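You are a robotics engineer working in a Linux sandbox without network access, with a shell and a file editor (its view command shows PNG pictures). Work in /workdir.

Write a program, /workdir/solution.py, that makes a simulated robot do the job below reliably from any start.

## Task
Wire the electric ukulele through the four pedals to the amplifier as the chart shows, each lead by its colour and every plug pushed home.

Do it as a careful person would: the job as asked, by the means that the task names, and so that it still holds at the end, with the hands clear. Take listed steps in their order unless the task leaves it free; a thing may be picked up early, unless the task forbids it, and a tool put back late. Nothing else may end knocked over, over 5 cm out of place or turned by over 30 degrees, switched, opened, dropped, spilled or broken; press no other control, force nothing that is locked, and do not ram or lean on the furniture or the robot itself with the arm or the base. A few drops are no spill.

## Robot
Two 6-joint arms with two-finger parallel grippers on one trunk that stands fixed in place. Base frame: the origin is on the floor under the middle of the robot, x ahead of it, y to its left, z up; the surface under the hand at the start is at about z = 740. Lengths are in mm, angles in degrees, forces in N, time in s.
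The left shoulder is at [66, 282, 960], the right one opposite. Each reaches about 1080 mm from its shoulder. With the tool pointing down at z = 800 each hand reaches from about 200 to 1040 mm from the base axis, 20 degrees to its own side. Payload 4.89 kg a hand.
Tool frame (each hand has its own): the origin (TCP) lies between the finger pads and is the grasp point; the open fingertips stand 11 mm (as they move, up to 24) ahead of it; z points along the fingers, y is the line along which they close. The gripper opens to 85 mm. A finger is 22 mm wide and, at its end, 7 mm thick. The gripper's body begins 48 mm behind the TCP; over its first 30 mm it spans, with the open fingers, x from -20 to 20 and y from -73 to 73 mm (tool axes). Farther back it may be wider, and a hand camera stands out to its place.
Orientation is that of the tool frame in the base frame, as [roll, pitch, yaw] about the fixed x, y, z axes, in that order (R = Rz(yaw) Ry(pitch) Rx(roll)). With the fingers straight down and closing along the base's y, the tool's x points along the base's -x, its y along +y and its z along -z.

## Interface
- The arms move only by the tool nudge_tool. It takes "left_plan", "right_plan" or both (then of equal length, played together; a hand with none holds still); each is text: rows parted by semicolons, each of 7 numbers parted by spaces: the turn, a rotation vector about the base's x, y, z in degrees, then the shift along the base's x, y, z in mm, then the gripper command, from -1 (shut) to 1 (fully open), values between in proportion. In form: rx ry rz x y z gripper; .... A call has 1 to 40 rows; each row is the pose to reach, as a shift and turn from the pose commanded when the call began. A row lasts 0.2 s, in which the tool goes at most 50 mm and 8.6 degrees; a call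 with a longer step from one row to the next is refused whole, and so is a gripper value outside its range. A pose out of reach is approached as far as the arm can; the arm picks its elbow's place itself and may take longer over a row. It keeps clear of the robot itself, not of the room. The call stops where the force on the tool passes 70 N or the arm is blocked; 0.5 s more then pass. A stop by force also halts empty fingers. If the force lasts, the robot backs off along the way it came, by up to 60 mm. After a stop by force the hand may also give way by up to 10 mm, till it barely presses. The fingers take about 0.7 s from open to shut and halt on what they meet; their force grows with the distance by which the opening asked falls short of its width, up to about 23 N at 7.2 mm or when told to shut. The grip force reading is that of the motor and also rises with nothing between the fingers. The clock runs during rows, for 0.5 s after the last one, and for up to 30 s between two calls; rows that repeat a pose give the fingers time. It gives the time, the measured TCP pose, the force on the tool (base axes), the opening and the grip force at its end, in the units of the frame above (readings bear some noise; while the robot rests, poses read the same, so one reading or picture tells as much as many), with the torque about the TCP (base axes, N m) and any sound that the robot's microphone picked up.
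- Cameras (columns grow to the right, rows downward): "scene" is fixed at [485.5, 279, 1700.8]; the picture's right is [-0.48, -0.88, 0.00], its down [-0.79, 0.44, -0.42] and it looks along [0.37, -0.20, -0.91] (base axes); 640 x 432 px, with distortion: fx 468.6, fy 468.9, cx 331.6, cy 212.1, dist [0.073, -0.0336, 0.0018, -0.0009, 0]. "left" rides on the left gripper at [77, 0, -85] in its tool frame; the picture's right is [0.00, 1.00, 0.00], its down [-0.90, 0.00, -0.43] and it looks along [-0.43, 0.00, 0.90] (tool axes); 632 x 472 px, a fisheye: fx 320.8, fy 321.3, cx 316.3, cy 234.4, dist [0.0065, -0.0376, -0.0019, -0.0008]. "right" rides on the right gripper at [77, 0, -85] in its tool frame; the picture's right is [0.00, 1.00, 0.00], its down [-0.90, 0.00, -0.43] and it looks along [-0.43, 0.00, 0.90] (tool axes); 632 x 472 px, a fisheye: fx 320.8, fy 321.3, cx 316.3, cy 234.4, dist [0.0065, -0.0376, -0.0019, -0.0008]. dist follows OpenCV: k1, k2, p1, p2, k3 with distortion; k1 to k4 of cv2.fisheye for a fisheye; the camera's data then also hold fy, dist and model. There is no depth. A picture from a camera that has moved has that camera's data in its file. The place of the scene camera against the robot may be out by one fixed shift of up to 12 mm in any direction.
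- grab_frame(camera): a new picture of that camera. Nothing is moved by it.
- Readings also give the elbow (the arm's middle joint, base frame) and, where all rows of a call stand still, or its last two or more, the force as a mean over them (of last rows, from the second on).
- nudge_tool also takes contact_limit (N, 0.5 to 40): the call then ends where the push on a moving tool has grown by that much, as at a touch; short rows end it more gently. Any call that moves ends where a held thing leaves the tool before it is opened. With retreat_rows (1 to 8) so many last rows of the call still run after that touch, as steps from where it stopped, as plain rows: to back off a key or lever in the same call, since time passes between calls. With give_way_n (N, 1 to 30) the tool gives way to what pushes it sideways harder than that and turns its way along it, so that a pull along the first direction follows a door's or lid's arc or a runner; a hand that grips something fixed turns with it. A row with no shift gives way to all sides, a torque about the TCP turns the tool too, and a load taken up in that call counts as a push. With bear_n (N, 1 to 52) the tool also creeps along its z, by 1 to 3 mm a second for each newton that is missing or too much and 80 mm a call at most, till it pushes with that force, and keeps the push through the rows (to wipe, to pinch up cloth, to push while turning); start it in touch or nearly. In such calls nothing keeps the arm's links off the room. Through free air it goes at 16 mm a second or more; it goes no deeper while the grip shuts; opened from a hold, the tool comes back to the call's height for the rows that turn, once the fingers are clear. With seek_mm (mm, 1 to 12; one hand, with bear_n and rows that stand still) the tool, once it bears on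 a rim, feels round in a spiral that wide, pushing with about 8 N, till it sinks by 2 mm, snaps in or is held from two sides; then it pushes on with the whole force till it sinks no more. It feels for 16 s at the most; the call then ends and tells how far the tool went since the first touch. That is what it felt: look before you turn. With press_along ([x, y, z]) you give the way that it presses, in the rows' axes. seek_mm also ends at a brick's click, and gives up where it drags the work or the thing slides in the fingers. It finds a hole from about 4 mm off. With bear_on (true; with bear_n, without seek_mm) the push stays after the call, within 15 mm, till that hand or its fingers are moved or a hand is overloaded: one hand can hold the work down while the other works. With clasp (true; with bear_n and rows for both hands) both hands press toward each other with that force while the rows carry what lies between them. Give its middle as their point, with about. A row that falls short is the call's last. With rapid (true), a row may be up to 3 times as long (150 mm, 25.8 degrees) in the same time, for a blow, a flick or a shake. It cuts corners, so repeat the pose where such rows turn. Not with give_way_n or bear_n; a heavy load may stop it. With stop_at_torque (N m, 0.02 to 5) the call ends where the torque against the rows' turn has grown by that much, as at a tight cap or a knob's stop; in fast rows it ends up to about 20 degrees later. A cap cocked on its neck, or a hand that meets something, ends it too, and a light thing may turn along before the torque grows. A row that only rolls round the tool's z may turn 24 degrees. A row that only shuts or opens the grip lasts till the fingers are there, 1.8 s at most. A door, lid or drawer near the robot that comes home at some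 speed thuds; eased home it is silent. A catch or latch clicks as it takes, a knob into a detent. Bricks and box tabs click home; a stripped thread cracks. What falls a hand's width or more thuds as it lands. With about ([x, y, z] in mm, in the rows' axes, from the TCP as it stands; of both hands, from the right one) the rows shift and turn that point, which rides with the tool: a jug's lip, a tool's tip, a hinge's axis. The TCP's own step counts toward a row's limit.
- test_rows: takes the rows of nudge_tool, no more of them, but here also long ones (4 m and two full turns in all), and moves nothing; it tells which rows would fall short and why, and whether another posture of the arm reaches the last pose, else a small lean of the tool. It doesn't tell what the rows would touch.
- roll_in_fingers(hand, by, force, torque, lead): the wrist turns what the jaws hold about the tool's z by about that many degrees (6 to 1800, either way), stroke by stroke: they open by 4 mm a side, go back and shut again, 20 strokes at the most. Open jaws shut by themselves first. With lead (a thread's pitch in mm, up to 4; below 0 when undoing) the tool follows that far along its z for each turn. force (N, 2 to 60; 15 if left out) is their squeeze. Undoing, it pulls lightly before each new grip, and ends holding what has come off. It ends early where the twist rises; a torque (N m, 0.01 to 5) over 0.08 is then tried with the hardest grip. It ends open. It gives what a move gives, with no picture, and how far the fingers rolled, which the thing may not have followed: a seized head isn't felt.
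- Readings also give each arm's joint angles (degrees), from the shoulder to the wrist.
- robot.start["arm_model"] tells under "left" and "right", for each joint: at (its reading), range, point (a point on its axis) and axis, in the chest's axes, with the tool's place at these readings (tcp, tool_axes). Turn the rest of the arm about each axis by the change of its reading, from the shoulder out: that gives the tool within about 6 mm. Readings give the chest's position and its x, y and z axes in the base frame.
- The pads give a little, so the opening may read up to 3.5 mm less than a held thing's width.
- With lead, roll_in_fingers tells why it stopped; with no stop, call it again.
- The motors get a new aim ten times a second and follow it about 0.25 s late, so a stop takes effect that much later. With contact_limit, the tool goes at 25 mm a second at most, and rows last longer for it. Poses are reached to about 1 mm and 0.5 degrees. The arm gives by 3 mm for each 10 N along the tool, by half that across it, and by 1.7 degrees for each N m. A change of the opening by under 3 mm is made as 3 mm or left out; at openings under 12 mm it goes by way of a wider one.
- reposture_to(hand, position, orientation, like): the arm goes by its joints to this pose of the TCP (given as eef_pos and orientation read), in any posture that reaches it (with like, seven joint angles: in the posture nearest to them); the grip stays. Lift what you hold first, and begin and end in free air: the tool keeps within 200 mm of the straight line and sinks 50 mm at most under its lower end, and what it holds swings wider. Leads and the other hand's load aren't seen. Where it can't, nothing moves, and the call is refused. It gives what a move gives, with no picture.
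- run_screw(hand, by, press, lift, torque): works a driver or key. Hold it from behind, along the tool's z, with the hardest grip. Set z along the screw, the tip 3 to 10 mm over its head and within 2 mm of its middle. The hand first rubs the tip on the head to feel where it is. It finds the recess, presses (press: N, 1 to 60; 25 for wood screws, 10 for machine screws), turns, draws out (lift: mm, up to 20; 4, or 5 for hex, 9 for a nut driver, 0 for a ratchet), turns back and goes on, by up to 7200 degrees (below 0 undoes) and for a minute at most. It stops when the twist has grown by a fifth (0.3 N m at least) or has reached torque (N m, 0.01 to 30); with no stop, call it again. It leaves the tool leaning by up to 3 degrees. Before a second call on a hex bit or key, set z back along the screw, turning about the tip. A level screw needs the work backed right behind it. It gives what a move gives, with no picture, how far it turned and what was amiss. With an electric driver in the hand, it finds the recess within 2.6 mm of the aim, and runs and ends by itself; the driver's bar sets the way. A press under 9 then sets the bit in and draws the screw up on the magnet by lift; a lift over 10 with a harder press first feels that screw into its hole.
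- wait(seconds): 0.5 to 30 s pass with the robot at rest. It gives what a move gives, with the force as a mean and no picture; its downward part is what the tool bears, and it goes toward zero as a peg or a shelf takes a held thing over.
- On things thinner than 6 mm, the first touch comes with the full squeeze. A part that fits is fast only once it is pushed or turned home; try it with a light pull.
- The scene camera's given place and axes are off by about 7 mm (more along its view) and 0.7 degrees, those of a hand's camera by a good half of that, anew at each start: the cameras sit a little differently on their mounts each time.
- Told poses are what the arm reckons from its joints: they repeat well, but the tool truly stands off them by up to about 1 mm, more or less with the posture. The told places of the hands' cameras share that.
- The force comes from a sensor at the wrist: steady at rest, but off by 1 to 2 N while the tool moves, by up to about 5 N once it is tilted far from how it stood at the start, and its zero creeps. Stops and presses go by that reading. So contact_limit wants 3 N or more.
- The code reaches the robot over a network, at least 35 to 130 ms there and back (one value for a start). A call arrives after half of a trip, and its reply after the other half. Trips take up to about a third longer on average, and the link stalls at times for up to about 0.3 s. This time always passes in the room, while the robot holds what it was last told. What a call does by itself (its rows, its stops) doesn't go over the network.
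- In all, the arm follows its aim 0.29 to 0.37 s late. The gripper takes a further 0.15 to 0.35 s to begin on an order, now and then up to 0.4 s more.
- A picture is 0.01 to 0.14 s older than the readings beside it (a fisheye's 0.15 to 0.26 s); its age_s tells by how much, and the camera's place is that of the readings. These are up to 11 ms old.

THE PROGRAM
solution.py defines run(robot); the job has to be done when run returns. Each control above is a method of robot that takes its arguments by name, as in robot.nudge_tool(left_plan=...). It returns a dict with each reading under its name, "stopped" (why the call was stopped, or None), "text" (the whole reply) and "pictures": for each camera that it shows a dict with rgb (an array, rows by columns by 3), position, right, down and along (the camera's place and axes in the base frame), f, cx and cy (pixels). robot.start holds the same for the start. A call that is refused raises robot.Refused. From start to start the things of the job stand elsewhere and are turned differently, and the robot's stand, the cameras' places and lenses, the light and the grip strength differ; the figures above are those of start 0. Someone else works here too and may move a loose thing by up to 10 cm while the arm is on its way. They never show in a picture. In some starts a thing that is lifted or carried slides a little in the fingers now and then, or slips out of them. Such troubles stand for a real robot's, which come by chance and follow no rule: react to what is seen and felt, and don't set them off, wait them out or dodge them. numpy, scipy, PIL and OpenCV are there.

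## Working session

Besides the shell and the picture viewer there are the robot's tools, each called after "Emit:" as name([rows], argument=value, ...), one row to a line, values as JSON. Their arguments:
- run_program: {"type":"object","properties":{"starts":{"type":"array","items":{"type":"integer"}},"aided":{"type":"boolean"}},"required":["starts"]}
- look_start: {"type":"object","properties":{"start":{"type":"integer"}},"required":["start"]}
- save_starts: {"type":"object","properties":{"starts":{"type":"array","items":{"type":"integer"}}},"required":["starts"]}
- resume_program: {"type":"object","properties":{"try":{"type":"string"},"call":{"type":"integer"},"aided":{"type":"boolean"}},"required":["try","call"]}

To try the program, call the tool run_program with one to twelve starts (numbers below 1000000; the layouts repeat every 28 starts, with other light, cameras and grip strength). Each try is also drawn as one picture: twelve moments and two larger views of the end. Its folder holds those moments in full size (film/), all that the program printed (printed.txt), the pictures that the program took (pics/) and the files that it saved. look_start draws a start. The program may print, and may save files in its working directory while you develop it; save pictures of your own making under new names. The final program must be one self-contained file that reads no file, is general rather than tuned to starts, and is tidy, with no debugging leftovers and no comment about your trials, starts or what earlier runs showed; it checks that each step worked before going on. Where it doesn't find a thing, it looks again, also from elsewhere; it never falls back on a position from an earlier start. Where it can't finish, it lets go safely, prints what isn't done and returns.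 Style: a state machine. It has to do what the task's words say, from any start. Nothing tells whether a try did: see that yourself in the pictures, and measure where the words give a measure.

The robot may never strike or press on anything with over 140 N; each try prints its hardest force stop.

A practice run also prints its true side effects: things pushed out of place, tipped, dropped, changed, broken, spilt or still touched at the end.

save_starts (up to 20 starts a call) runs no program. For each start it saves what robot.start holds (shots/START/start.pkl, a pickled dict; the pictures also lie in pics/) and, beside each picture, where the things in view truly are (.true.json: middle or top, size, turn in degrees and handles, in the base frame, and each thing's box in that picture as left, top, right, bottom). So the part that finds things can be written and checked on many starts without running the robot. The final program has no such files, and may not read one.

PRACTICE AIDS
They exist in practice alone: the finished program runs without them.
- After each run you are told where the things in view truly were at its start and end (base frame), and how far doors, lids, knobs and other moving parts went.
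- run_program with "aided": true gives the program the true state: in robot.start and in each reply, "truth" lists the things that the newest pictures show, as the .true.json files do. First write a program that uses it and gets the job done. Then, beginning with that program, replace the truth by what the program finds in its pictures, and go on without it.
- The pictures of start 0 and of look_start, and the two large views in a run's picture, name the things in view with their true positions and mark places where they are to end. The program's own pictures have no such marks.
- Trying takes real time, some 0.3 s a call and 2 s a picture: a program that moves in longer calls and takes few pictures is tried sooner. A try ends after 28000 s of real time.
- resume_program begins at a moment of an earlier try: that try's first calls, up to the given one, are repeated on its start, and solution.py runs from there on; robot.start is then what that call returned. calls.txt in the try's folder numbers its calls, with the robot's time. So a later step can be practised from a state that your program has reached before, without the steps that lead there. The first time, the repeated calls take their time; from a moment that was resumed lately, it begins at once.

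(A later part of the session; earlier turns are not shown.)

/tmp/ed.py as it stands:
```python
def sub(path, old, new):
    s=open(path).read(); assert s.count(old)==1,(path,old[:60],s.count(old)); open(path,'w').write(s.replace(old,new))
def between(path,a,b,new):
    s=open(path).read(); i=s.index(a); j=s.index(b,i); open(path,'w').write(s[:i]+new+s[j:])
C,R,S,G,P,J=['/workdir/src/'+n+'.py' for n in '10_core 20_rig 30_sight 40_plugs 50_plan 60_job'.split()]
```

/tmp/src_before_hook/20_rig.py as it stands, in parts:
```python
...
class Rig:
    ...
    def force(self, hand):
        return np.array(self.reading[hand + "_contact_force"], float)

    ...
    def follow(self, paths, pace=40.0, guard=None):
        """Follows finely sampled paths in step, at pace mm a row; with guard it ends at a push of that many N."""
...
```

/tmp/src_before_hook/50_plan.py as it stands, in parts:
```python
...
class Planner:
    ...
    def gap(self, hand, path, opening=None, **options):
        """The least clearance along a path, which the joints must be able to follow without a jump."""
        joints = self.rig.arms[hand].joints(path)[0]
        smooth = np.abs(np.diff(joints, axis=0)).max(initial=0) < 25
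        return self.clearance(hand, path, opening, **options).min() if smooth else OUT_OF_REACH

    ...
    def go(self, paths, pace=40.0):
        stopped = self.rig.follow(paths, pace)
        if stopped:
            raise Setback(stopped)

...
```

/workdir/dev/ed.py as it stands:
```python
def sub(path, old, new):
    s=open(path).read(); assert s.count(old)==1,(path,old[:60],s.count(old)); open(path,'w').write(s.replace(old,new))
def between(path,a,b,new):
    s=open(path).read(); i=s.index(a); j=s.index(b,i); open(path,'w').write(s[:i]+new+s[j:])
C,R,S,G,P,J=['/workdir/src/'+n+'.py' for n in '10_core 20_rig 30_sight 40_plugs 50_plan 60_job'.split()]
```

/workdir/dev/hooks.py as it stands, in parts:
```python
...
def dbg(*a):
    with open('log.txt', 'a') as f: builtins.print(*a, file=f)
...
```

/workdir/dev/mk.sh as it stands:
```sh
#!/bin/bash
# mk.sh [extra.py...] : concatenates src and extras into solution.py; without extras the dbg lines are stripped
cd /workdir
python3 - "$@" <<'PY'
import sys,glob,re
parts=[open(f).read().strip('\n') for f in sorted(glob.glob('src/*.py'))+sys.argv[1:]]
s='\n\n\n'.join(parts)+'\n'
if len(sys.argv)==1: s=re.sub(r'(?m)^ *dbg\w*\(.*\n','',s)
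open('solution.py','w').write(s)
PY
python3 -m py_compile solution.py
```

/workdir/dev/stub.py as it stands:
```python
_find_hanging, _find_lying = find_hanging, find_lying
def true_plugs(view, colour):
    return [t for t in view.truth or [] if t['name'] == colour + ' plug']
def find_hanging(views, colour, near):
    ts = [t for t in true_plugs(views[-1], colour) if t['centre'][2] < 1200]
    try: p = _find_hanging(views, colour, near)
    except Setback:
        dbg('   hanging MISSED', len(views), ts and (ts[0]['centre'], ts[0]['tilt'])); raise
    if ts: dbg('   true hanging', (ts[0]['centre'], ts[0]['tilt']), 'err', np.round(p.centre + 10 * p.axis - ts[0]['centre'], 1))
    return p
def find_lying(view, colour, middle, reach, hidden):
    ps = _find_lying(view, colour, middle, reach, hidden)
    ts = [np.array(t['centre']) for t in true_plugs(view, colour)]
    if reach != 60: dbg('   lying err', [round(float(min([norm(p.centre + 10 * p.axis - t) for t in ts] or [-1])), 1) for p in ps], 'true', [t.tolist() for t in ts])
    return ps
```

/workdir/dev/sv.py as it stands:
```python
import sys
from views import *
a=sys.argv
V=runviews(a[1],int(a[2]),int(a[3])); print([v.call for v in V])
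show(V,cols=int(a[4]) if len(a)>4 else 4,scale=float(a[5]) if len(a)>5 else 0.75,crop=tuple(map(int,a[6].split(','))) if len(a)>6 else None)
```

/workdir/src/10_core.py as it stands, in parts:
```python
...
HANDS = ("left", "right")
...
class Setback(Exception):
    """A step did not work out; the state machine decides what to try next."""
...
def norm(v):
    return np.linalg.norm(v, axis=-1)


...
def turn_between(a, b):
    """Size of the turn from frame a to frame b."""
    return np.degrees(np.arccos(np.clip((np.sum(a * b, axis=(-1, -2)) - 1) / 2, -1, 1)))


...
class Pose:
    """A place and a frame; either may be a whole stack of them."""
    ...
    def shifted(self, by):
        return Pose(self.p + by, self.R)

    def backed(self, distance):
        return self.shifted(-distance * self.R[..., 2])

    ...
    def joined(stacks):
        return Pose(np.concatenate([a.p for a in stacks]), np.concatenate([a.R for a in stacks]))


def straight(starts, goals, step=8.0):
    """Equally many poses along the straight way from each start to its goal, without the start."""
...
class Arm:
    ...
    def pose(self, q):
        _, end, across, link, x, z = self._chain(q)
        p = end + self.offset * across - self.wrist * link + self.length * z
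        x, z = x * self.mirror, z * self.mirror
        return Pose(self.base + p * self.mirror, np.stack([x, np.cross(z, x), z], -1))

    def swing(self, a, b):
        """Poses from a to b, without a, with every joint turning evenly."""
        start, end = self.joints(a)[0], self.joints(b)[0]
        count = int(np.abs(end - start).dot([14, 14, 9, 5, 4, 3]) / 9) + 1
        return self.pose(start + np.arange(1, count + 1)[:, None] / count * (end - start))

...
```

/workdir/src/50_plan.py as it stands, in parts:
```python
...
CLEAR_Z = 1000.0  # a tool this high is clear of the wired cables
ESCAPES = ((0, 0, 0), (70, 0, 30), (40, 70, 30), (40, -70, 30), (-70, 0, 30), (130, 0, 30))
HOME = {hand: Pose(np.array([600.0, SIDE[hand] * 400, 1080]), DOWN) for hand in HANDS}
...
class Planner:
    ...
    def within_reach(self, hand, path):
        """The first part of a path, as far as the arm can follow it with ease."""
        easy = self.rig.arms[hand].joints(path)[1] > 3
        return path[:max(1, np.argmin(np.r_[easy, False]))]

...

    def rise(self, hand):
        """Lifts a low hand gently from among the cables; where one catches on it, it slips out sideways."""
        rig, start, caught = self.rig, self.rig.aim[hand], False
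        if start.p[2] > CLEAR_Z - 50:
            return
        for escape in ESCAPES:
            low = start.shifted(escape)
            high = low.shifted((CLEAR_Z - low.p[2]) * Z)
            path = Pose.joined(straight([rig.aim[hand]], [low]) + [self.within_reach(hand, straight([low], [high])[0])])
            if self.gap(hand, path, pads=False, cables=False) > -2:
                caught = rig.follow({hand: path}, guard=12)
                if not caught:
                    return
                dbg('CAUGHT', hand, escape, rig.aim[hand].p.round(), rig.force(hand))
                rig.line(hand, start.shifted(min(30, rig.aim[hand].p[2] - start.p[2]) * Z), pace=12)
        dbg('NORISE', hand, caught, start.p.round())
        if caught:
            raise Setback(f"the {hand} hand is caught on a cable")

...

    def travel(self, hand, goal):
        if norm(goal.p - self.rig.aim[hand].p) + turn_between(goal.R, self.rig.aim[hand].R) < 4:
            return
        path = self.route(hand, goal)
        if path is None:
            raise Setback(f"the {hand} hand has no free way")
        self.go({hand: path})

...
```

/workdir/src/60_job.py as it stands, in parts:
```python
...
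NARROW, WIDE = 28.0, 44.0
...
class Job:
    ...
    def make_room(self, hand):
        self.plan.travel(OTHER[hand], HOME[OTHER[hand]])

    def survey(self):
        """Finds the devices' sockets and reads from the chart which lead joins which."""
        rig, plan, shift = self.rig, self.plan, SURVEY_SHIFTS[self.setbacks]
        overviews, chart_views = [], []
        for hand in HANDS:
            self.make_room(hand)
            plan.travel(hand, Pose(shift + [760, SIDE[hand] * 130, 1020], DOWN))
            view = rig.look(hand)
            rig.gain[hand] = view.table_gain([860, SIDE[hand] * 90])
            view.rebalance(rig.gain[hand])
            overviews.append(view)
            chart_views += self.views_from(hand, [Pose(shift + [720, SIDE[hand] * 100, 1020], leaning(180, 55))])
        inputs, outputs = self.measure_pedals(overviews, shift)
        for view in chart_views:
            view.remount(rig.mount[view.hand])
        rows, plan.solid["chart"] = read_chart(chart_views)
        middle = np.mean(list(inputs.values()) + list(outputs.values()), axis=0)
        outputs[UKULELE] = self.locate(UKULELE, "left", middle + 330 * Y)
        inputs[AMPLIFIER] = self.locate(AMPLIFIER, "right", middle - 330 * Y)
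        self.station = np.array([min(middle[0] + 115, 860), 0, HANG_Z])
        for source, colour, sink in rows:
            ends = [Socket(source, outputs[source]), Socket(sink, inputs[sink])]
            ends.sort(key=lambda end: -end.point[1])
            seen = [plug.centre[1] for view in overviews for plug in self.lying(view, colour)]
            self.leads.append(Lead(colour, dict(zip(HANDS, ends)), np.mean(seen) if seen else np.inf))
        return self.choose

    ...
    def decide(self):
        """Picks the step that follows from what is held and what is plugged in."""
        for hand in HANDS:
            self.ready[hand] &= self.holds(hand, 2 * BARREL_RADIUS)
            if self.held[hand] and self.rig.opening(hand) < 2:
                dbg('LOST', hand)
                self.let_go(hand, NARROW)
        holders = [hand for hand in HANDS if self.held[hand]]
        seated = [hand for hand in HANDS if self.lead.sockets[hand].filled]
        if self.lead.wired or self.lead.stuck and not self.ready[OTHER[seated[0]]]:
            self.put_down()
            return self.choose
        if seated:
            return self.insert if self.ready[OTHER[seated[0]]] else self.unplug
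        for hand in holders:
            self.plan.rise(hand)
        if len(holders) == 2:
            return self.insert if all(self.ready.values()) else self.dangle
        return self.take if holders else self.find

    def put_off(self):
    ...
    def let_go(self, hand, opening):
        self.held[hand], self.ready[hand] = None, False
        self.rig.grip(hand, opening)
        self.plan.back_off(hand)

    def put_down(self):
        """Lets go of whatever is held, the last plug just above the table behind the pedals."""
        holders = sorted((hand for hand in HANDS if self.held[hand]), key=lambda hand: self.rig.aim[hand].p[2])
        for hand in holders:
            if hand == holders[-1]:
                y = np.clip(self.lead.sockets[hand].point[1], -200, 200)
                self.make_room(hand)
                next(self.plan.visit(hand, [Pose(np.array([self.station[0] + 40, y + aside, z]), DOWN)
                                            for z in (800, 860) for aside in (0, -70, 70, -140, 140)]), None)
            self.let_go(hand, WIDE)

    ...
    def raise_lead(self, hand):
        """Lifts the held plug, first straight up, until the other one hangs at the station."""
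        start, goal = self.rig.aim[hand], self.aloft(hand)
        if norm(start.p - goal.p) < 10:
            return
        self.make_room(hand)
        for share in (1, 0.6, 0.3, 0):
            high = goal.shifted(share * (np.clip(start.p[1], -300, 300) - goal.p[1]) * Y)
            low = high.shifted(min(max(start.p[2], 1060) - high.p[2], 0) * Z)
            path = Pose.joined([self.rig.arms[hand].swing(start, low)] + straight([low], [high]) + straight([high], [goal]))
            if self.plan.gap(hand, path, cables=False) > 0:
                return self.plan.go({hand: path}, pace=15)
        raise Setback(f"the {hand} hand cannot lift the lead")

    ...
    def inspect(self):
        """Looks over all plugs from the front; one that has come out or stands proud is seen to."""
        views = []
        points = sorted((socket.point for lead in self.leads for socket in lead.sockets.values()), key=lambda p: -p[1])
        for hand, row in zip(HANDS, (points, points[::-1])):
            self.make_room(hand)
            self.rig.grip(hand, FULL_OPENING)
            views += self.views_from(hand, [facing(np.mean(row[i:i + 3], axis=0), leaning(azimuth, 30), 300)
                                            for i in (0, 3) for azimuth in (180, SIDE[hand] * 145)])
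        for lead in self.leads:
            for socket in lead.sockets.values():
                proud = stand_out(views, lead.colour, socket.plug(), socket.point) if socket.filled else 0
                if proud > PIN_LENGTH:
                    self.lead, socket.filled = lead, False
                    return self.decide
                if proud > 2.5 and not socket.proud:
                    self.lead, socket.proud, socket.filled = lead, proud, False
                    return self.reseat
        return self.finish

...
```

```bash
cd /workdir; (dev/py fake.py 0.05 8 > /tmp/f0.txt &  dev/py fake.py 0.15 10 > /tmp/f1.txt; wait); cat /tmp/f0.txt /tmp/f1.txt
cat > /tmp/res.py <<'E'
RESUME='/workdir/runs/018_start2/s/0476_pick_up.pkl'
def PATCH(job):
    job.plan.collisions=0; job.failures=(Setback,job.rig.robot.Refused)
    for l in job.leads: l.lies_at=0
E
dev/mk.sh dev/stub.py /tmp/res.py dev/hooks.py; sed -n 160,172p runs/018_start2/log.txt | cut -c1-200
```

```text
015_start0 304 2 15
015_start3 268 3 7
015_start10 266 1 7
015_start13 340 3 9
015_start26 319 3 6
015_start43 266 2 17
015_start0 261 2 6
015_start3 280 4 6
8 All leads are wiC.
42 dangle
50 find
8 finish
86 insert
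1 insert: * the tool
1 insert: the socket for the C plug is no longer where it was
11 inspect
50 pick_up
8 pick_up: the * hand has missed the C plug
2 reseat
1 reseat: the * hand has missed the C plug
93 take
5 take: the * hand cannot get to the hanging C plug
3 take: the * hand has missed the C plug
2 unplug
1 unplug: the * hand has missed the C plug
Counter({'dangle': 343, 'insert': 258, 'reseat': 122})
Counter({"('azimuth', np.int64(-140))": 40, "('azimuth', np.int64(140))": 40, "('azimuth', np.int64(-120))": 2, "('azimuth', np.int64(160))": 2, "('azimuth', np.int64(-220))": 1, "('CAUGHT', 'right')": 1, "('CAUGHT', 'left')": 1, "('azimuth', np.int64(120))": 1, "('azimuth', np.int64(-80))": 1, "('azimuth', np.int64(-160))": 1})
015_start0 343 8 9
015_start3 394 10 8
015_start10 411 9 9
015_start13 432 13 10
015_start26 443 11 9
015_start43 460 14 9
015_start0 468 14 13
015_start3 778 31 26
015_start10 378 5 9
015_start13 577 18 13
7 All leads are wiC.
3 Not done: these leads are not wiC: C
74 dangle
7 dangle: * the tool
77 find
10 finish
170 insert
32 insert: * the tool
8 insert: the * hand has missed the C plug
1 insert: the C plug does not find its socket
5 insert: the C plug has slipped in the * hand
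4 insert: the socket for the C plug is no longer where it was
16 inspect
77 pick_up
4 pick_up: no C plug is seen where a hand can take it
14 pick_up: the * hand has missed the C plug
4 put_off
5 reseat
2 reseat: the * hand has no free way
211 take
6 take: * the tool
2 take: hang unseen
9 take: the * hand cannot get to the hanging C plug
36 take: the * hand has missed the C plug
21 unplug
2 unplug: the * hand has missed the C plug
1 unplug: the C plug does not come out
Counter({'dangle': 343, 'insert': 266, 'reseat': 203, 'unplug': 174})
Counter({"('azimuth', np.int64(-140))": 91, "('azimuth', np.int64(140))": 83, "('azimuth', np.int64(-160))": 5, "('azimuth', np.int64(100))": 4, "('azimuth', np.int64(120))": 3, "('azimuth', np.int64(-100))": 2, "('azimuth', np.int64(-120))": 2, "('azimuth', np.int64(160))": 2, "('azimuth', np.int64(-180))": 1, "('CAUGHT', 'left')": 1, "('azimuth', np.int64(-200))": 1})
   [469]  stopped in row 5 (right hand): the force on the tool changed by as much as was asked; the commanded pose now lies on the row's line, as far along as the tool got
!! [470] pick_up: something is in the way of the right hand's fingers
[470] t=1028 real=1338 find white
   lying err [2.8, 7.5] true [[774.0, 43.0, 749.0], [793.0, 21.0, 747.0]]
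pinch left -11.2 [783.7  49.9 747.2] 6.0 [-16.6 -22.9  20.3]
   lying err [2.3, 1.5] true [[774.0, 43.0, 749.0], [793.0, 21.0, 747.0]]
pinch right 1.9 [797.2  31.2 747.6] 6.0 [ -4.2 -28.   20.3]
[476] t=1040 real=1353 pick_up white
   lying err [0.8] true [[774.0, 43.0, 749.0], [793.0, 21.0, 747.0]]
pinch right -1.4 [797.5  30.6 747.5] 6.0 [-12.2 -29.6  18.5]
closed right 6.5 [-31.4   0.5  19. ] [ 0.998 -0.004  0.064]
[485] t=1063 real=1386 take white
   [486] thud stopped in row 11 (right hand): the held thing left the tool; the commanded pose is now the measured one
```

Emit:
resume_program(try="018_start2", call=476, aided=true)

```text
start 2: the program ran to its end; ended at 1223 s after 79 calls; force stops 4, the hardest at 93 N; side effects: green patch is still touched; picture: runs/020_start2/film.png
truly, at the start (base frame, mm): red lead middle [960.0, -104.0, 743.0]; red plug middle [851.0, -60.0, 747.0], turned -100.0 degrees; red plug middle [842.0, -109.0, 747.0], turned -100.0 degrees; yellow lead middle [915.0, 164.0, 743.0]; yellow plug middle [830.0, 244.0, 747.0], turned -121.0 degrees; yellow plug middle [804.0, 201.0, 747.0], turned -121.0 degrees; green lead middle [926.0, -227.0, 743.0]; green plug middle [824.0, -168.0, 747.0], turned -108.0 degrees; green plug middle [809.0, -215.0, 747.0], turned -108.0 degrees; blue lead middle [971.0, 63.0, 744.0]; blue plug middle [866.0, 123.0, 747.0], turned -113.0 degrees; blue plug middle [860.0, 82.0, 747.0], turned -110.0 degrees; white lead middle [927.0, 14.0, 745.0]; white plug middle [812.0, 35.0, 747.0], turned -90.0 degrees; white plug middle [812.0, -15.0, 747.0], turned -89.0 degrees; practice amplifier middle [685.0, -359.0, 795.0], turned -104.0 degrees
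truly, at the end (base frame, mm): red lead middle [790.0, 263.0, 864.0]; red plug middle [772.0, 330.0, 782.0], turned 34.0 degrees; red plug middle [713.0, 233.0, 796.0], turned 164.0 degrees; yellow lead middle [673.0, 78.0, 840.0]; yellow plug middle [713.0, 177.0, 796.0], turned -16.0 degrees; yellow plug middle [713.0, -27.0, 796.0], turned 163.0 degrees; green lead middle [757.0, -11.0, 873.0]; green plug middle [714.0, 102.0, 800.0], turned 77.0 degrees; green plug middle [713.0, -83.0, 800.0], turned 145.0 degrees; blue lead middle [724.0, -44.0, 875.0]; blue plug middle [713.0, 47.0, 796.0], turned 44.0 degrees; blue plug middle [713.0, -157.0, 796.0], turned 144.0 degrees; white lead middle [843.0, 136.0, 745.0]; white plug middle [778.0, 39.0, 747.0], turned 141.0 degrees; white plug middle [868.0, 30.0, 747.0], turned -160.0 degrees; practice amplifier middle [685.0, -359.0, 795.0], turned -104.0 degrees
[486] take: stopped in row 8 (right hand): the force on the tool passed its limit at 86 N (the readings are from after the stop); the commanded pose is now the measured one
[492] decide: the right hand is caught on a cable
[498] decide: the right hand is caught on a cable
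[504] decide: the right hand is caught on a cable
[505] put_off: stopped in row 7 (right hand): the held thing left the tool; the commanded pose is now the measured one
[511] decide: the right hand is caught on a cable
[517] decide: the right hand is caught on a cable
[523] decide: the right hand is caught on a cable
[524] put_off: stopped in row 5 (right hand): the force on the tool passed its limit at 86 N (the readings are from after the stop); the commanded pose is now the measured one
[530] decide: the right hand is caught on a cable
[536] decide: the right hand is caught on a cable
[542] decide: the right hand is caught on a cable
[543] put_off: stopped in row 4 (right hand): the force on the tool passed its limit at 88 N (the readings are from after the stop); the commanded pose is now the measured one
[555] Not done: these leads are not wired: white
[555] END time 1223.2 real 1677
```

```bash
cd /workdir; cut -c1-210 runs/020_start2/log.txt | head -40; ls runs/020_start2/film; dev/py sv.py 020_start2 476 486 2 1
```

```text
[476] t=0 real=1263 pick_up white
   lying err [0.8] true [[774.0, 43.0, 749.0], [793.0, 21.0, 747.0]]
pinch right -3.5 [797.2  30.8 747.7] 6.0 [ -2.9 -28.1  20.3]
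closed right 6.5 [-31.1   8.   14.7] [0.968 0.003 0.25 ]
[485] t=1068 real=1307 take white
   [486]  stopped in row 8 (right hand): the force on the tool passed its limit at 86 N (the readings are from after the stop); the commanded pose is now the measured one
!! [486] take: stopped in row 8 (right hand): the force on the tool passed its limit at 86 N (the readings are from after the stop); the commanded pose is now the measured one
   [487]  stopped in row 1 (right hand): the force on the tool changed by as much as was asked; the commanded pose now lies on the row's line, as far along as the tool got
CAUGHT right (0, 0, 0) [835.   9. 890.] [-16.9  -9.7  -8.5]
   [489]  stopped in row 1 (right hand): the force on the tool changed by as much as was asked; the commanded pose now lies on the row's line, as far along as the tool got
CAUGHT right (40, -70, 30) [841.   2. 883.] [-17.1  -5.6  -6.8]
   [491]  stopped in row 3 (right hand): the force on the tool changed by as much as was asked; the commanded pose now lies on the row's line, as far along as the tool got
CAUGHT right (-70, 0, 30) [777.  15. 933.] [-4.2 -3.2 -3.8]
NORISE right stopped in row 3 (right hand): the force on the tool changed by as much as was asked; the commanded pose now lies on the row's line, as far along as the tool got [843.  14. 881.]
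!! [492] decide: the right hand is caught on a cable
   [493]  stopped in row 1 (right hand): the force on the tool changed by as much as was asked; the commanded pose now lies on the row's line, as far along as the tool got
CAUGHT right (0, 0, 0) [830.   9. 901.] [-17.   -9.5 -10.9]
   [495]  stopped in row 1 (right hand): the force on the tool changed by as much as was asked; the commanded pose now lies on the row's line, as far along as the tool got
CAUGHT right (40, -70, 30) [834.   3. 895.] [-14.7  -3.5  -6.9]
   [497]  stopped in row 3 (right hand): the force on the tool changed by as much as was asked; the commanded pose now lies on the row's line, as far along as the tool got
CAUGHT right (-70, 0, 30) [770.  13. 941.] [-4.3 -3.6 -5.4]
NORISE right stopped in row 3 (right hand): the force on the tool changed by as much as was asked; the commanded pose now lies on the row's line, as far along as the tool got [836.  12. 900.]
!! [498] decide: the right hand is caught on a cable
   [499]  stopped in row 1 (right hand): the force on the tool changed by as much as was asked; the commanded pose now lies on the row's line, as far along as the tool got
CAUGHT right (0, 0, 0) [821.   8. 914.] [-16.6  -9.1 -12.7]
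   [501]  stopped in row 1 (right hand): the force on the tool changed by as much as was asked; the commanded pose now lies on the row's line, as far along as the tool got
CAUGHT right (40, -70, 30) [826.   2. 907.] [-13.   -3.6  -8.6]
   [503]  stopped in row 3 (right hand): the force on the tool changed by as much as was asked; the commanded pose now lies on the row's line, as far along as the tool got
CAUGHT right (-70, 0, 30) [764.   8. 947.] [-4.4 -4.3 -7. ]
NORISE right stopped in row 3 (right hand): the force on the tool changed by as much as was asked; the commanded pose now lies on the row's line, as far along as the tool got [828.  10. 916.]
!! [504] decide: the right hand is caught on a cable
[504] t=1112 real=1392 put_off white
   [505]  stopped in row 7 (right hand): the held thing left the tool; the commanded pose is now the measured one
!! [505] put_off: stopped in row 7 (right hand): the held thing left the tool; the commanded pose is now the measured one
   [506]  stopped in row 1 (right hand): the force on the tool changed by as much as was asked; the commanded pose now lies on the row's line, as far along as the tool got
CAUGHT right (0, 0, 0) [833. -49. 883.] [-14.8  15.3  -7.5]
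   [508]  stopped in row 1 (right hand): the force on the tool changed by as much as was asked; the commanded pose now lies on the row's line, as far along as the tool got
CAUGHT right (40, -70, 30) [836. -56. 875.] [-19.3  20.2  -9.4]
   [510]  stopped in row 3 (right hand): the force on the tool changed by as much as was asked; the commanded pose now lies on the row's line, as far along as the tool got
CAUGHT right (-70, 0, 30) [775. -61. 914.] [-3.9  9.1 -5.3]
00_0s.png
01_37s.png
02_96s.png
03_143s.png
04_199s.png
05_277s.png
06_439s.png
07_615s.png
08_759s.png
09_890s.png
10_1100s.png
11_1223s.png
[480]
```

View /workdir/runs/020_start2/film.png

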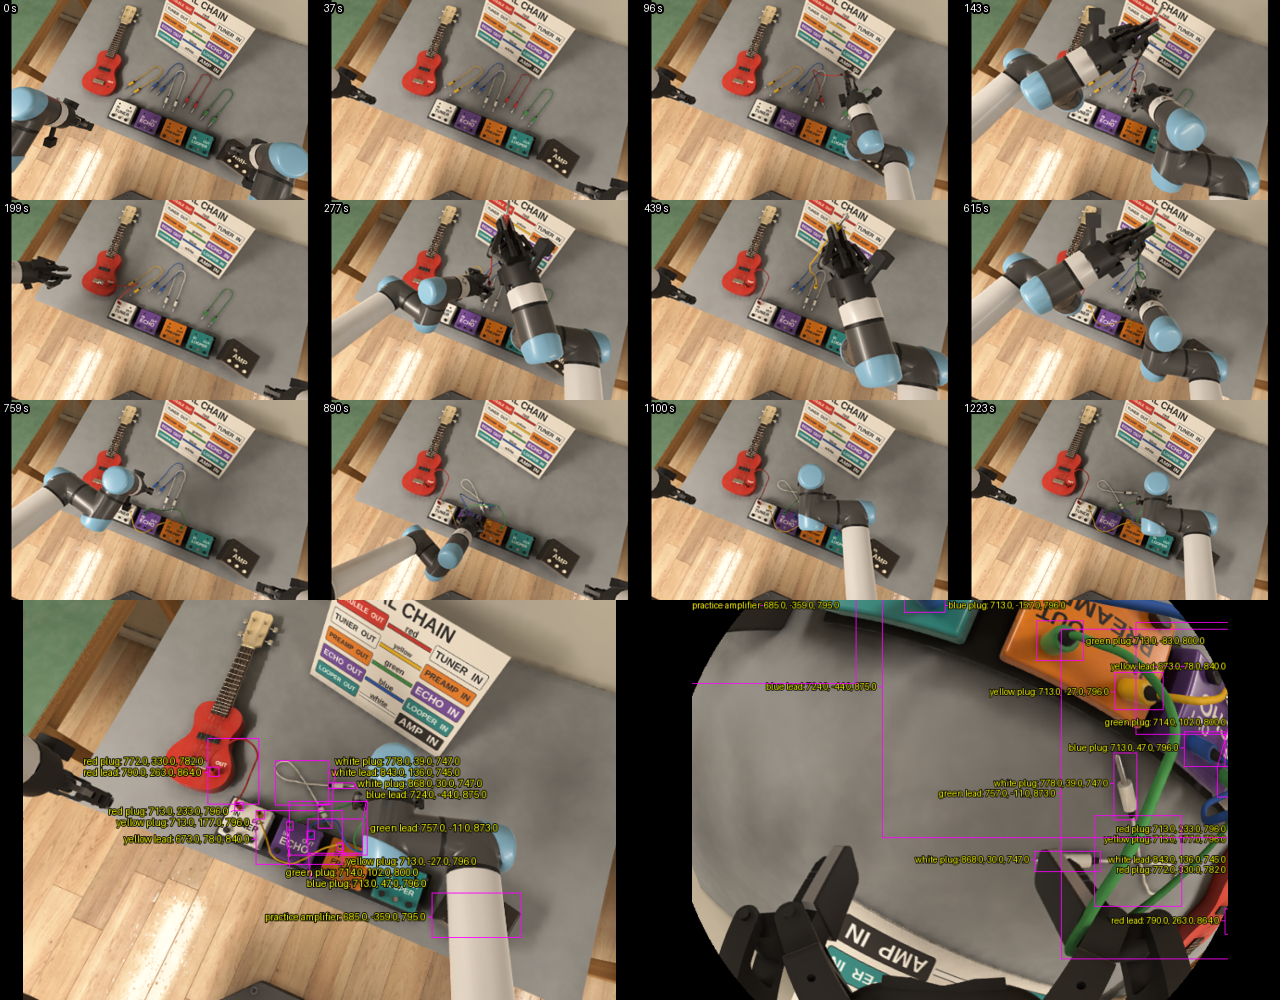

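```bash
cd /workdir; cat > /tmp/ed4.py <<'E'
from ed import *
between(P,"    def rise(self","    def travel(self",'''    def feel(self, hand, path):
        """Follows a path gently and tells whether it got through; a hand that is held back returns nearly all the way."""
        stopped = self.rig.follow({hand: path}, guard=15)
        if stopped:
            now = self.rig.aim[hand]
            dbg('CAUGHT', hand, path.p[0].round(), now.p.round(), self.rig.force(hand))
            back = path[np.argmin(norm(path.p - now.p) + turn_between(path.R, now.R))::-1]
            self.go({hand: back[:max(1, len(back.p) - 2)]}, pace=12)
        return not stopped

    def is_low(self, hand):
        return self.rig.aim[hand].p[2] < CLEAR_Z - 50

    def way_up(self, hand, pose):
        return self.within_reach(hand, straight([pose], [pose.shifted(max(CLEAR_Z - pose.p[2], 0) * Z)])[0])

    def back_off(self, hand):
        """Draws an open hand back and up from among the cables; where one catches on it, it slips out sideways."""
        start = self.rig.aim[hand]
        behind = self.within_reach(hand, straight([start], [start.backed(80)])[0])
        if self.feel(hand, Pose.joined([behind, self.way_up(hand, behind[-1])])):
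            return
        for escape in ESCAPES:
            aside = behind[len(behind.p) // 2].shifted(escape)
            path = Pose.joined(straight([self.rig.aim[hand]], [aside]) + [self.way_up(hand, aside)])
            if self.gap(hand, path, pads=False, cables=False) > 0 and self.feel(hand, path):
                return
        raise Setback(f"the {hand} hand is caught on a cable")

''')
sub(P,"ESCAPES = ((0, 0, 0), (70, 0, 30), (40, 70, 30), (40, -70, 30), (-70, 0, 30), (130, 0, 30))","ESCAPES = ((-60, 0, 40), (70, 0, 0), (0, 70, 20), (0, -70, 20))")
sub(J,'''        for hand in holders:
            self.plan.rise(hand)
        if len(holders) == 2:
''','''        if len(holders) == 2:
            for hand in filter(self.plan.is_low, HANDS):
                self.lift(hand, self.plan.way_up(hand, self.rig.aim[hand]))
''')
sub(J,'''    def put_down(self):''','''    def lift(self, hand, path):
        """Lifts a held plug along a path; lets go of it again where a cable turns out to be caught in the fingers."""
        if not self.plan.feel(hand, path):
            self.let_go(hand, WIDE)
            raise Setback(f"the {hand} hand could not lift the {self.lead.colour} plug")

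    def put_down(self):''')
sub(J,'''        self.plan.rise(hand)
        return self.decide''','''        self.raise_lead(hand)
        return self.decide''')
between(J,"        self.make_room(hand)\n        for share","        raise Setback(f\"the {hand} hand cannot lift",'''        self.make_room(hand)
        up = self.plan.way_up(hand, start)
        for share in (1, 0.6, 0.3, 0):
            high = goal.shifted(share * (np.clip(start.p[1], -300, 300) - goal.p[1]) * Y)
            low = high.shifted(min(max(start.p[2], 1060) - high.p[2], 0) * Z)
            turning = self.rig.arms[hand].swing(up[-1], low)
            rest = Pose.joined(straight([low], [high]) + straight([high], [goal]))
            if self.plan.gap(hand, Pose.joined([turning, rest]), cables=False) > 0:
                self.lift(hand, Pose.joined([up, turning]))
                return self.plan.go({hand: rest}, pace=15)
''')
sub(J,'''                self.plan.rise(hand)
''','')
E
dev/py /tmp/ed4.py;  (dev/py fake.py 0.05 8 > /tmp/f0.txt &  dev/py fake.py 0.15 8 > /tmp/f1.txt; wait); cat /tmp/f0.txt /tmp/f1.txt | cut -c1-200; dev/mk.sh dev/stub.py /tmp/res.py dev/hooks.py
```

```text
015_start0 295 6 12
015_start3 285 3 6
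015_start10 259 3 6
015_start13 325 4 9
015_start26 318 4 7
015_start43 259 2 20
015_start0 249 2 7
015_start3 261 2 6
8 All leads are wiC.
42 dangle
1 dangle: * the tool
48 find
8 finish
91 insert
6 insert: * the tool
1 insert: the socket for the C plug is no longer where it was
11 inspect
48 pick_up
1 pick_up: no C plug is seen where a hand can take it
1 pick_up: the * hand could not lift the C plug
4 pick_up: the * hand has missed the C plug
2 reseat
1 reseat: the * hand has missed the C plug
100 take
4 take: the * hand cannot get to the hanging C plug
1 take: the * hand could not lift the C plug
5 take: the * hand has missed the C plug
2 unplug
1 unplug: the * hand has missed the C plug
Counter({'dangle': 343, 'insert': 258, 'reseat': 111})
Counter({"('azimuth', np.int64(140))": 46, "('azimuth', np.int64(-140))": 43, "('azimuth', np.int64(120))": 3, "('azimuth', np.int64(-60))": 1, "('CAUGHT', 'right')": 1, "('CAUGHT', 'left')": 1, "('az
015_start0 318 6 9
015_start3 380 9 8
015_start10 328 8 12
015_start13 503 16 11
015_start26 279 3 8
015_start43 446 14 10
015_start0 290 5 6
015_start3 332 8 7
7 All leads are wiC.
1 Not done: these leads are not wiC: C
51 dangle
5 dangle: * the tool
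57 find
8 finish
100 insert
9 insert: * the tool
5 insert: the * hand has missed the C plug
1 insert: the C plug has slipped in the * hand
1 insert: the socket for the C plug is no longer where it was
10 inspect
57 pick_up
2 pick_up: * the tool
5 pick_up: no C plug is seen where a hand can take it
1 pick_up: the * hand could not lift the C plug
7 pick_up: the * hand has missed the C plug
2 put_off
2 reseat
1 reseat: the * hand has no free way
130 take
1 take: hang unseen
9 take: the * hand cannot get to the hanging C plug
21 take: the * hand has missed the C plug
4 unplug
1 unplug: the * hand has missed the C plug
Counter({'dangle': 343, 'insert': 258, 'reseat': 203, 'unplug': 156})
Counter({"('azimuth', np.int64(140))": 57, "('azimuth', np.int64(-140))": 53, "('azimuth', np.int64(100))": 2, "('azimuth', np.int64(-160))": 2, "('azimuth', np.int64(160))": 2, "('azimuth', np.int64(
```

Emit:
resume_program(try="018_start2", call=476, aided=true)

```text
start 2: the program ran to its end; ended at 1410 s after 140 calls; force stops 0; side effects: none; picture: runs/021_start2/film.png
truly, at the start (base frame, mm): red lead middle [960.0, -104.0, 743.0]; red plug middle [851.0, -60.0, 747.0], turned -100.0 degrees; red plug middle [842.0, -109.0, 747.0], turned -100.0 degrees; yellow lead middle [915.0, 164.0, 743.0]; yellow plug middle [830.0, 244.0, 747.0], turned -121.0 degrees; yellow plug middle [804.0, 201.0, 747.0], turned -121.0 degrees; green lead middle [926.0, -227.0, 743.0]; green plug middle [824.0, -168.0, 747.0], turned -108.0 degrees; green plug middle [809.0, -215.0, 747.0], turned -108.0 degrees; blue lead middle [971.0, 63.0, 744.0]; blue plug middle [866.0, 123.0, 747.0], turned -113.0 degrees; blue plug middle [860.0, 82.0, 747.0], turned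 -110.0 degrees; white lead middle [927.0, 14.0, 745.0]; white plug middle [812.0, 35.0, 747.0], turned -90.0 degrees; white plug middle [812.0, -15.0, 747.0], turned -89.0 degrees; practice amplifier middle [685.0, -359.0, 795.0], turned -104.0 degrees
truly, at the end (base frame, mm): red lead middle [790.0, 263.0, 864.0]; red plug middle [772.0, 330.0, 782.0], turned 34.0 degrees; red plug middle [713.0, 233.0, 796.0], turned 164.0 degrees; yellow lead middle [673.0, 78.0, 840.0]; yellow plug middle [713.0, 177.0, 796.0], turned -16.0 degrees; yellow plug middle [713.0, -27.0, 796.0], turned 163.0 degrees; green lead middle [754.0, 31.0, 812.0]; green plug middle [713.0, 103.0, 796.0], turned 87.0 degrees; green plug middle [713.0, -83.0, 796.0], turned 159.0 degrees; blue lead middle [758.0, -44.0, 840.0]; blue plug middle [713.0, 47.0, 799.0], turned 37.0 degrees; blue plug middle [713.0, -157.0, 796.0], turned 144.0 degrees; white lead middle [673.0, -271.0, 903.0]; white plug middle [725.0, -334.0, 844.0], turned 40.0 degrees; white plug middle [713.0, -213.0, 796.0], turned -112.0 degrees; practice amplifier middle [685.0, -359.0, 795.0], turned -104.0 degrees
[488] pick_up: the right hand could not lift the white plug
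[501] pick_up: something is in the way of the left hand's fingers
[519] pick_up: the left hand could not lift the white plug
[616] All leads are wired.
[616] END time 1409.7 real 402
```

```bash
cd /workdir; cut -c1-180 runs/021_start2/log.txt; grep -h stand_out runs/01[78]*/log.txt | awk '{print $3}' | sort -n | uniq -c
```

```text
[476] t=0 real=1 pick_up white
   lying err [0.7] true [[774.0, 43.0, 749.0], [793.0, 21.0, 747.0]]
pinch right -3.3 [797.5  30.5 747.5] 6.0 [ -3.  -28.1  20.3]
closed right 6.5 [-30.9   8.   14.6] [0.968 0.005 0.252]
   [485]  stopped in row 6 (right hand): the force on the tool changed by as much as was asked; the commanded pose now lies on the row's line, as far along as the tool got
CAUGHT right [794.   2. 776.] [816.   8. 905.] [-7.3 -3.1 -3.7]
!! [488] pick_up: the right hand could not lift the white plug
[488] t=1080 real=57 find white
   lying err [1.0, 3.6] true [[773.0, 44.0, 749.0], [794.0, 27.0, 747.0]]
pinch left -16.9 [782.4  50.5 747.3] 6.0 [-21.9 -17.8  20.3]
   lying err [2.0, 1.4] true [[773.0, 44.0, 749.0], [794.0, 27.0, 747.0]]
pinch left -16.9 [782.4  50.5 747.3] 6.0 [-21.9 -17.8  20.3]
pinch left -16.9 [782.4  50.5 747.3] 6.0 [-21.9 -17.8  20.3]
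[494] t=1093 real=71 pick_up white
   lying err [58.7] true [[773.0, 44.0, 749.0], [794.0, 27.0, 747.0]]
pinch left 5.2 [810.6  75.5 747.2] 14.0 [-3.4  2.1 18.5]
   [500]  stopped in row 5 (left hand): the force on the tool changed by as much as was asked; the commanded pose now lies on the row's line, as far along as the tool got
!! [501] pick_up: something is in the way of the left hand's fingers
[501] t=1122 real=99 find white
   lying err [2.6] true [[773.0, 44.0, 749.0], [794.0, 27.0, 747.0]]
pinch left 3.3 [782.2  50.8 747.2] 14.0 [ 4.   2.8 20.3]
   lying err [2.8] true [[773.0, 44.0, 749.0], [794.0, 27.0, 747.0]]
pinch left 3.3 [782.2  50.8 747.2] 14.0 [ 4.   2.8 20.3]
pinch left 3.3 [782.2  50.8 747.2] 14.0 [ 4.   2.8 20.3]
[508] t=1140 real=111 pick_up white
   lying err [5.0, 1.1] true [[773.0, 44.0, 749.0], [794.0, 27.0, 747.0]]
pinch left -13.3 [784.2  52.  752. ] 6.0 [-20.  -20.   20.3]
closed left 3.6 [-30.5   8.2  14.3] [0.978 0.002 0.209]
   [516]  stopped in row 5 (left hand): the force on the tool changed by as much as was asked; the commanded pose now lies on the row's line, as far along as the tool got
CAUGHT left [765.  32. 780.] [764.  33. 932.] [-3.2  0.2 -5.7]
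!! [519] pick_up: the left hand could not lift the white plug
[519] t=1181 real=160 put_off white
[519] t=1181 real=160 find white
   lying err [1.1, 351.2] true [[776.0, 42.0, 749.0], [798.0, 14.0, 747.0]]
pinch left -6.9 [803.4  23.7 747.2] 14.0 [ 0.   0.  18.5]
   lying err [] true [[776.0, 42.0, 749.0], [798.0, 14.0, 747.0]]
pinch left -6.9 [803.4  23.7 747.2] 14.0 [ 0.   0.  18.5]
   lying err [1.6] true [[776.0, 42.0, 749.0], [798.0, 14.0, 747.0]]
pinch left 0.0 [785.8  46.2 747.5] 14.0 [ 4.4  2.1 20.3]
   lying err [] true [[776.0, 42.0, 749.0], [798.0, 14.0, 747.0]]
pinch left 0.0 [785.8  46.2 747.5] 14.0 [ 4.4  2.1 20.3]
pinch left 0.0 [785.8  46.2 747.5] 14.0 [ 4.4  2.1 20.3]
[532] t=1210 real=179 pick_up white
   lying err [1.1, 6.0] true [[776.0, 42.0, 749.0], [798.0, 14.0, 747.0]]
pinch left -8.0 [803.2  23.4 747.8] 14.0 [ 3.5 -1.9 18.5]
closed left 14.5 [-0.   4.2 18.1] [ 1.    -0.001  0.005]
[542] t=1258 real=231 take white
   true hanging ([836.0, -6.0, 967.0], 2) err [ 0.3  0.6 -0.7]
azimuth -140 24
moved [ 0.1 -0.5  0.5] [836.6  -6.2 976.7] [-0.022  0.03  -0.999]
closed right 13.9 [ 3.8 -0.1 17. ] [0.641 0.005 0.768]
[556] t=1282 real=261 dangle white
[560] t=1295 real=279 take white
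   true hanging ([824.0, -2.0, 962.0], 2) err [ 2.2 -0.6 -2.7]
azimuth 140 24
moved [-0.2 -0.5  0.5] [826.2  -2.6 969.8] [-0.017 -0.031 -0.999]
closed left 14.5 [ 3.7  0.  14.8] [ 0.647 -0.001  0.762]
[575] t=1318 real=309 insert white
hold [-1.   0.4  0.7] [-0.9  0.5  0.6] 0.51 0.52
marks [(array([-0.6, -1.3, -0. ]), np.float64(0.92))]
PUSHED white left 180 0 depth 31.8 snap [-0.3  1.2  0.8] [[-0.1, -0.1, -19.0]]
[585] t=1353 real=353 insert white
relocated [ 0.5  0.2 -0. ]
hold [-1.5  2.3  2.1] [-0.5  7.2  0.9] 0.47 0.58
marks [(array([-0.4, -0.1,  0. ]), np.float64(0.91))]
PUSHED white right -150 0 depth 30.8 snap [-1.1 -0.1  4.1] [[-1.6, -1.0, -28.7]]
[596] t=1378 real=379 inspect white
stand_out red -1.5 0.81 False
stand_out red -1.0 0.95 False
stand_out yellow -0.5 0.94 False
stand_out yellow -1.5 0.85 False
stand_out green -0.5 0.9 False
stand_out green -0.5 0.91 False
stand_out blue 2.5 0.86 False
stand_out blue -1.5 0.85 False
stand_out white -2.0 1.01 False
stand_out white -1.5 1.0 False
[615] t=1405 real=400 finish white
!! [616] All leads are wired.
!! [616] END time 1409.7 real 402
      2 -2.5
      4 -1.5
     13 -1.0
     10 -0.5
      1 0.0
```

```bash
cd /workdir; sed -i 's/if proud > 2.5 and not socket.proud/if proud > 1.2 and not socket.proud/' src/60_job.py; cat > /tmp/res2.py <<'E'
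RESUME='/workdir/runs/021_start2/s/0596_inspect.pkl'
def PATCH(job):
    job.failures=(Setback,job.rig.robot.Refused)
def AT(job,name):
    if name=='inspect':
        for lead in job.leads:
            for s in lead.sockets.values():
                if not s.proud:
                    job.lead,s.proud,s.filled=lead,1.5,False
                    return job.reseat
E
dev/mk.sh dev/stub.py /tmp/res2.py dev/hooks.py; ls runs/021_start2/s | tail -3; tail -3 runs/021_start2/calls.txt
```

```text
0585_insert.pkl
0596_inspect.pkl
0615_finish.pkl
614 1404.9 s nudge_tool
615 1405.0 s grab_frame
616 1409.7 s nudge_tool
```

Emit:
resume_program(try="021_start2", call=596, aided=true)

```text
start 2: the program ran to its end; ended at 2134 s after 343 calls; force stops 0; side effects: none; picture: runs/022_start2/film.png
truly, at the start (base frame, mm): red lead middle [960.0, -104.0, 743.0]; red plug middle [851.0, -60.0, 747.0], turned -100.0 degrees; red plug middle [842.0, -109.0, 747.0], turned -100.0 degrees; yellow lead middle [915.0, 164.0, 743.0]; yellow plug middle [830.0, 244.0, 747.0], turned -121.0 degrees; yellow plug middle [804.0, 201.0, 747.0], turned -121.0 degrees; green lead middle [926.0, -227.0, 743.0]; green plug middle [824.0, -168.0, 747.0], turned -108.0 degrees; green plug middle [809.0, -215.0, 747.0], turned -108.0 degrees; blue lead middle [971.0, 63.0, 744.0]; blue plug middle [866.0, 123.0, 747.0], turned -113.0 degrees; blue plug middle [860.0, 82.0, 747.0], turned -110.0 degrees; white lead middle [927.0, 14.0, 745.0]; white plug middle [812.0, 35.0, 747.0], turned -90.0 degrees; white plug middle [812.0, -15.0, 747.0], turned -89.0 degrees; practice amplifier middle [685.0, -359.0, 795.0], turned -104.0 degrees
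truly, at the end (base frame, mm): red lead middle [811.0, -13.0, 843.0]; red plug middle [863.0, -33.0, 792.0], turned 132.0 degrees; red plug middle [853.0, 109.0, 787.0], turned -17.0 degrees; yellow lead middle [673.0, 78.0, 840.0]; yellow plug middle [713.0, 177.0, 796.0], turned -16.0 degrees; yellow plug middle [713.0, -27.0, 796.0], turned 163.0 degrees; green lead middle [747.0, 20.0, 784.0]; green plug middle [713.0, 103.0, 796.0], turned 87.0 degrees; green plug middle [713.0, -83.0, 796.0], turned 159.0 degrees; blue lead middle [756.0, -45.0, 832.0]; blue plug middle [713.0, 47.0, 798.0], turned 39.0 degrees; blue plug middle [713.0, -157.0, 796.0], turned 144.0 degrees; white lead middle [757.0, -168.0, 825.0]; white plug middle [770.0, -272.0, 747.0], turned -164.0 degrees; white plug middle [713.0, -213.0, 803.0], turned -112.0 degrees; practice amplifier middle [685.0, -359.0, 795.0], turned -104.0 degrees
[621] reseat: the red plug does not go home
[629] insert: the ukulele's socket is not seen
[637] insert: the ukulele's socket is not seen
[645] insert: the ukulele's socket is not seen
[671] take: the hanging red plug is not seen
[683] take: the hanging red plug is not seen
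[693] take: the hanging red plug is not seen
[710] find: no red plug is seen where a hand can take it
[722] find: no red plug is seen where a hand can take it
[734] find: no red plug is seen where a hand can take it
[746] find: no red plug is seen where a hand can take it
[758] find: no red plug is seen where a hand can take it
[770] find: no red plug is seen where a hand can take it
[782] find: no red plug is seen where a hand can take it
[794] find: no red plug is seen where a hand can take it
[806] find: no red plug is seen where a hand can take it
[818] find: no red plug is seen where a hand can take it
[830] find: no red plug is seen where a hand can take it
[842] find: no red plug is seen where a hand can take it
[854] find: no red plug is seen where a hand can take it
[866] find: no red plug is seen where a hand can take it
[878] find: no red plug is seen where a hand can take it
[890] find: no red plug is seen where a hand can take it
[902] find: no red plug is seen where a hand can take it
[914] find: no red plug is seen where a hand can take it
[926] find: no red plug is seen where a hand can take it
[938] find: no red plug is seen where a hand can take it
[939] Not done: these leads are not wired: red
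[939] END time 2134.0 real 1245
```

```bash
cd /workdir; cut -c1-200 runs/022_start2/log.txt | head -70; dev/py sv.py 022_start2 620 700 5 0.55
```

```text
[596] t=0 real=348 inspect white
[596] t=0 real=348 reseat red
closed left 13.9 [ 4.1  0.3 16.5] [ 0.648 -0.     0.762]
PRESSED 28.3 28.4 False [-5.6 -1.4 16.7]
closed left 14.5 [ 3.2 -0.4 16.6] [0.639 0.004 0.769]
PRESSED 28.4 28.4 False [-5.5 -1.4 14.9]
closed left 13.9 [ 3.7  0.4 15.5] [ 0.645 -0.     0.764]
PRESSED 28.4 28.4 False [-2.2 -0.2 14.8]
closed left 14.5 [ 3.6 -0.4 15.9] [ 0.641 -0.001  0.767]
PRESSED 28.4 28.5 False [-3.4 -1.2 16.4]
!! [621] reseat: the red plug does not go home
[621] t=1443 real=390 insert red
!! [629] insert: the ukulele's socket is not seen
[629] t=1452 real=408 insert red
!! [637] insert: the ukulele's socket is not seen
[637] t=1462 real=425 insert red
!! [645] insert: the ukulele's socket is not seen
[645] t=1471 real=446 put_off red
[649] t=1488 real=463 unplug red
closed right 14.5 [ 4.   0.6 16.7] [ 0.645 -0.003  0.764]
   [655] pop None
PULLED None 14.5 [-1.5  0.3 -0.7]
[655] t=1509 real=479 take red
   hanging MISSED 2 ([874.0, 5.0, 938.0], 35)
   hanging MISSED 3 ([874.0, 5.0, 938.0], 34)
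   hanging MISSED 4 ([874.0, 5.0, 938.0], 34)
!! [671] take: the hanging red plug is not seen
[671] t=1558 real=563 take red
   hanging MISSED 2 ([874.0, 5.0, 938.0], 34)
   hanging MISSED 3 ([874.0, 5.0, 938.0], 34)
   hanging MISSED 4 ([876.0, 3.0, 938.0], 35)
!! [683] take: the hanging red plug is not seen
[683] t=1579 real=598 take red
   hanging MISSED 2 ([874.0, 4.0, 938.0], 34)
   hanging MISSED 3 ([874.0, 4.0, 938.0], 34)
   hanging MISSED 4 ([874.0, 4.0, 938.0], 34)
!! [693] take: the hanging red plug is not seen
[693] t=1596 real=638 put_off red
   [695] thud, thud None
[696] t=1606 real=657 find red
   lying err [] true [[863.0, -33.0, 792.0], [853.0, 109.0, 787.0]]
   lying err [] true [[863.0, -33.0, 792.0], [853.0, 109.0, 787.0]]
   lying err [] true [[863.0, -33.0, 792.0], [853.0, 109.0, 787.0]]
   lying err [] true [[863.0, -33.0, 792.0], [853.0, 109.0, 787.0]]
!! [710] find: no red plug is seen where a hand can take it
[710] t=1638 real=695 find red
   lying err [] true [[863.0, -33.0, 792.0], [853.0, 109.0, 787.0]]
   lying err [] true [[863.0, -33.0, 792.0], [853.0, 109.0, 787.0]]
   lying err [] true [[863.0, -33.0, 792.0], [853.0, 109.0, 787.0]]
   lying err [] true [[863.0, -33.0, 792.0], [853.0, 109.0, 787.0]]
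!! [722] find: no red plug is seen where a hand can take it
[722] t=1664 real=729 find red
   lying err [] true [[863.0, -33.0, 792.0], [853.0, 109.0, 787.0]]
   lying err [] true [[863.0, -33.0, 792.0], [853.0, 109.0, 787.0]]
   lying err [] true [[863.0, -33.0, 792.0], [853.0, 109.0, 787.0]]
   lying err [] true [[863.0, -33.0, 792.0], [853.0, 109.0, 787.0]]
!! [734] find: no red plug is seen where a hand can take it
[734] t=1690 real=763 put_off red
[734] t=1690 real=763 find red
   lying err [] true [[863.0, -33.0, 792.0], [853.0, 109.0, 787.0]]
   lying err [] true [[863.0, -33.0, 792.0], [853.0, 109.0, 787.0]]
   lying err [] true [[863.0, -33.0, 792.0], [853.0, 109.0, 787.0]]
   lying err [] true [[863.0, -33.0, 792.0], [853.0, 109.0, 787.0]]
!! [746] find: no red plug is seen where a hand can take it
[746] t=1716 real=805 find red
   lying err [] true [[863.0, -33.0, 792.0], [853.0, 109.0, 787.0]]
   lying err [] true [[863.0, -33.0, 792.0], [853.0, 109.0, 787.0]]
   lying err [] true [[863.0, -33.0, 792.0], [853.0, 109.0, 787.0]]
   lying err [] true [[863.0, -33.0, 792.0], [853.0, 109.0, 787.0]]
!! [758] find: no red plug is seen where a hand can take it
[623, 625, 627, 629, 631, 633, 635, 637, 639, 641, 643, 645, 661, 663, 665, 667, 669, 671, 673, 675, 677, 679, 681, 683, 685, 687, 689, 691, 693, 700]
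```

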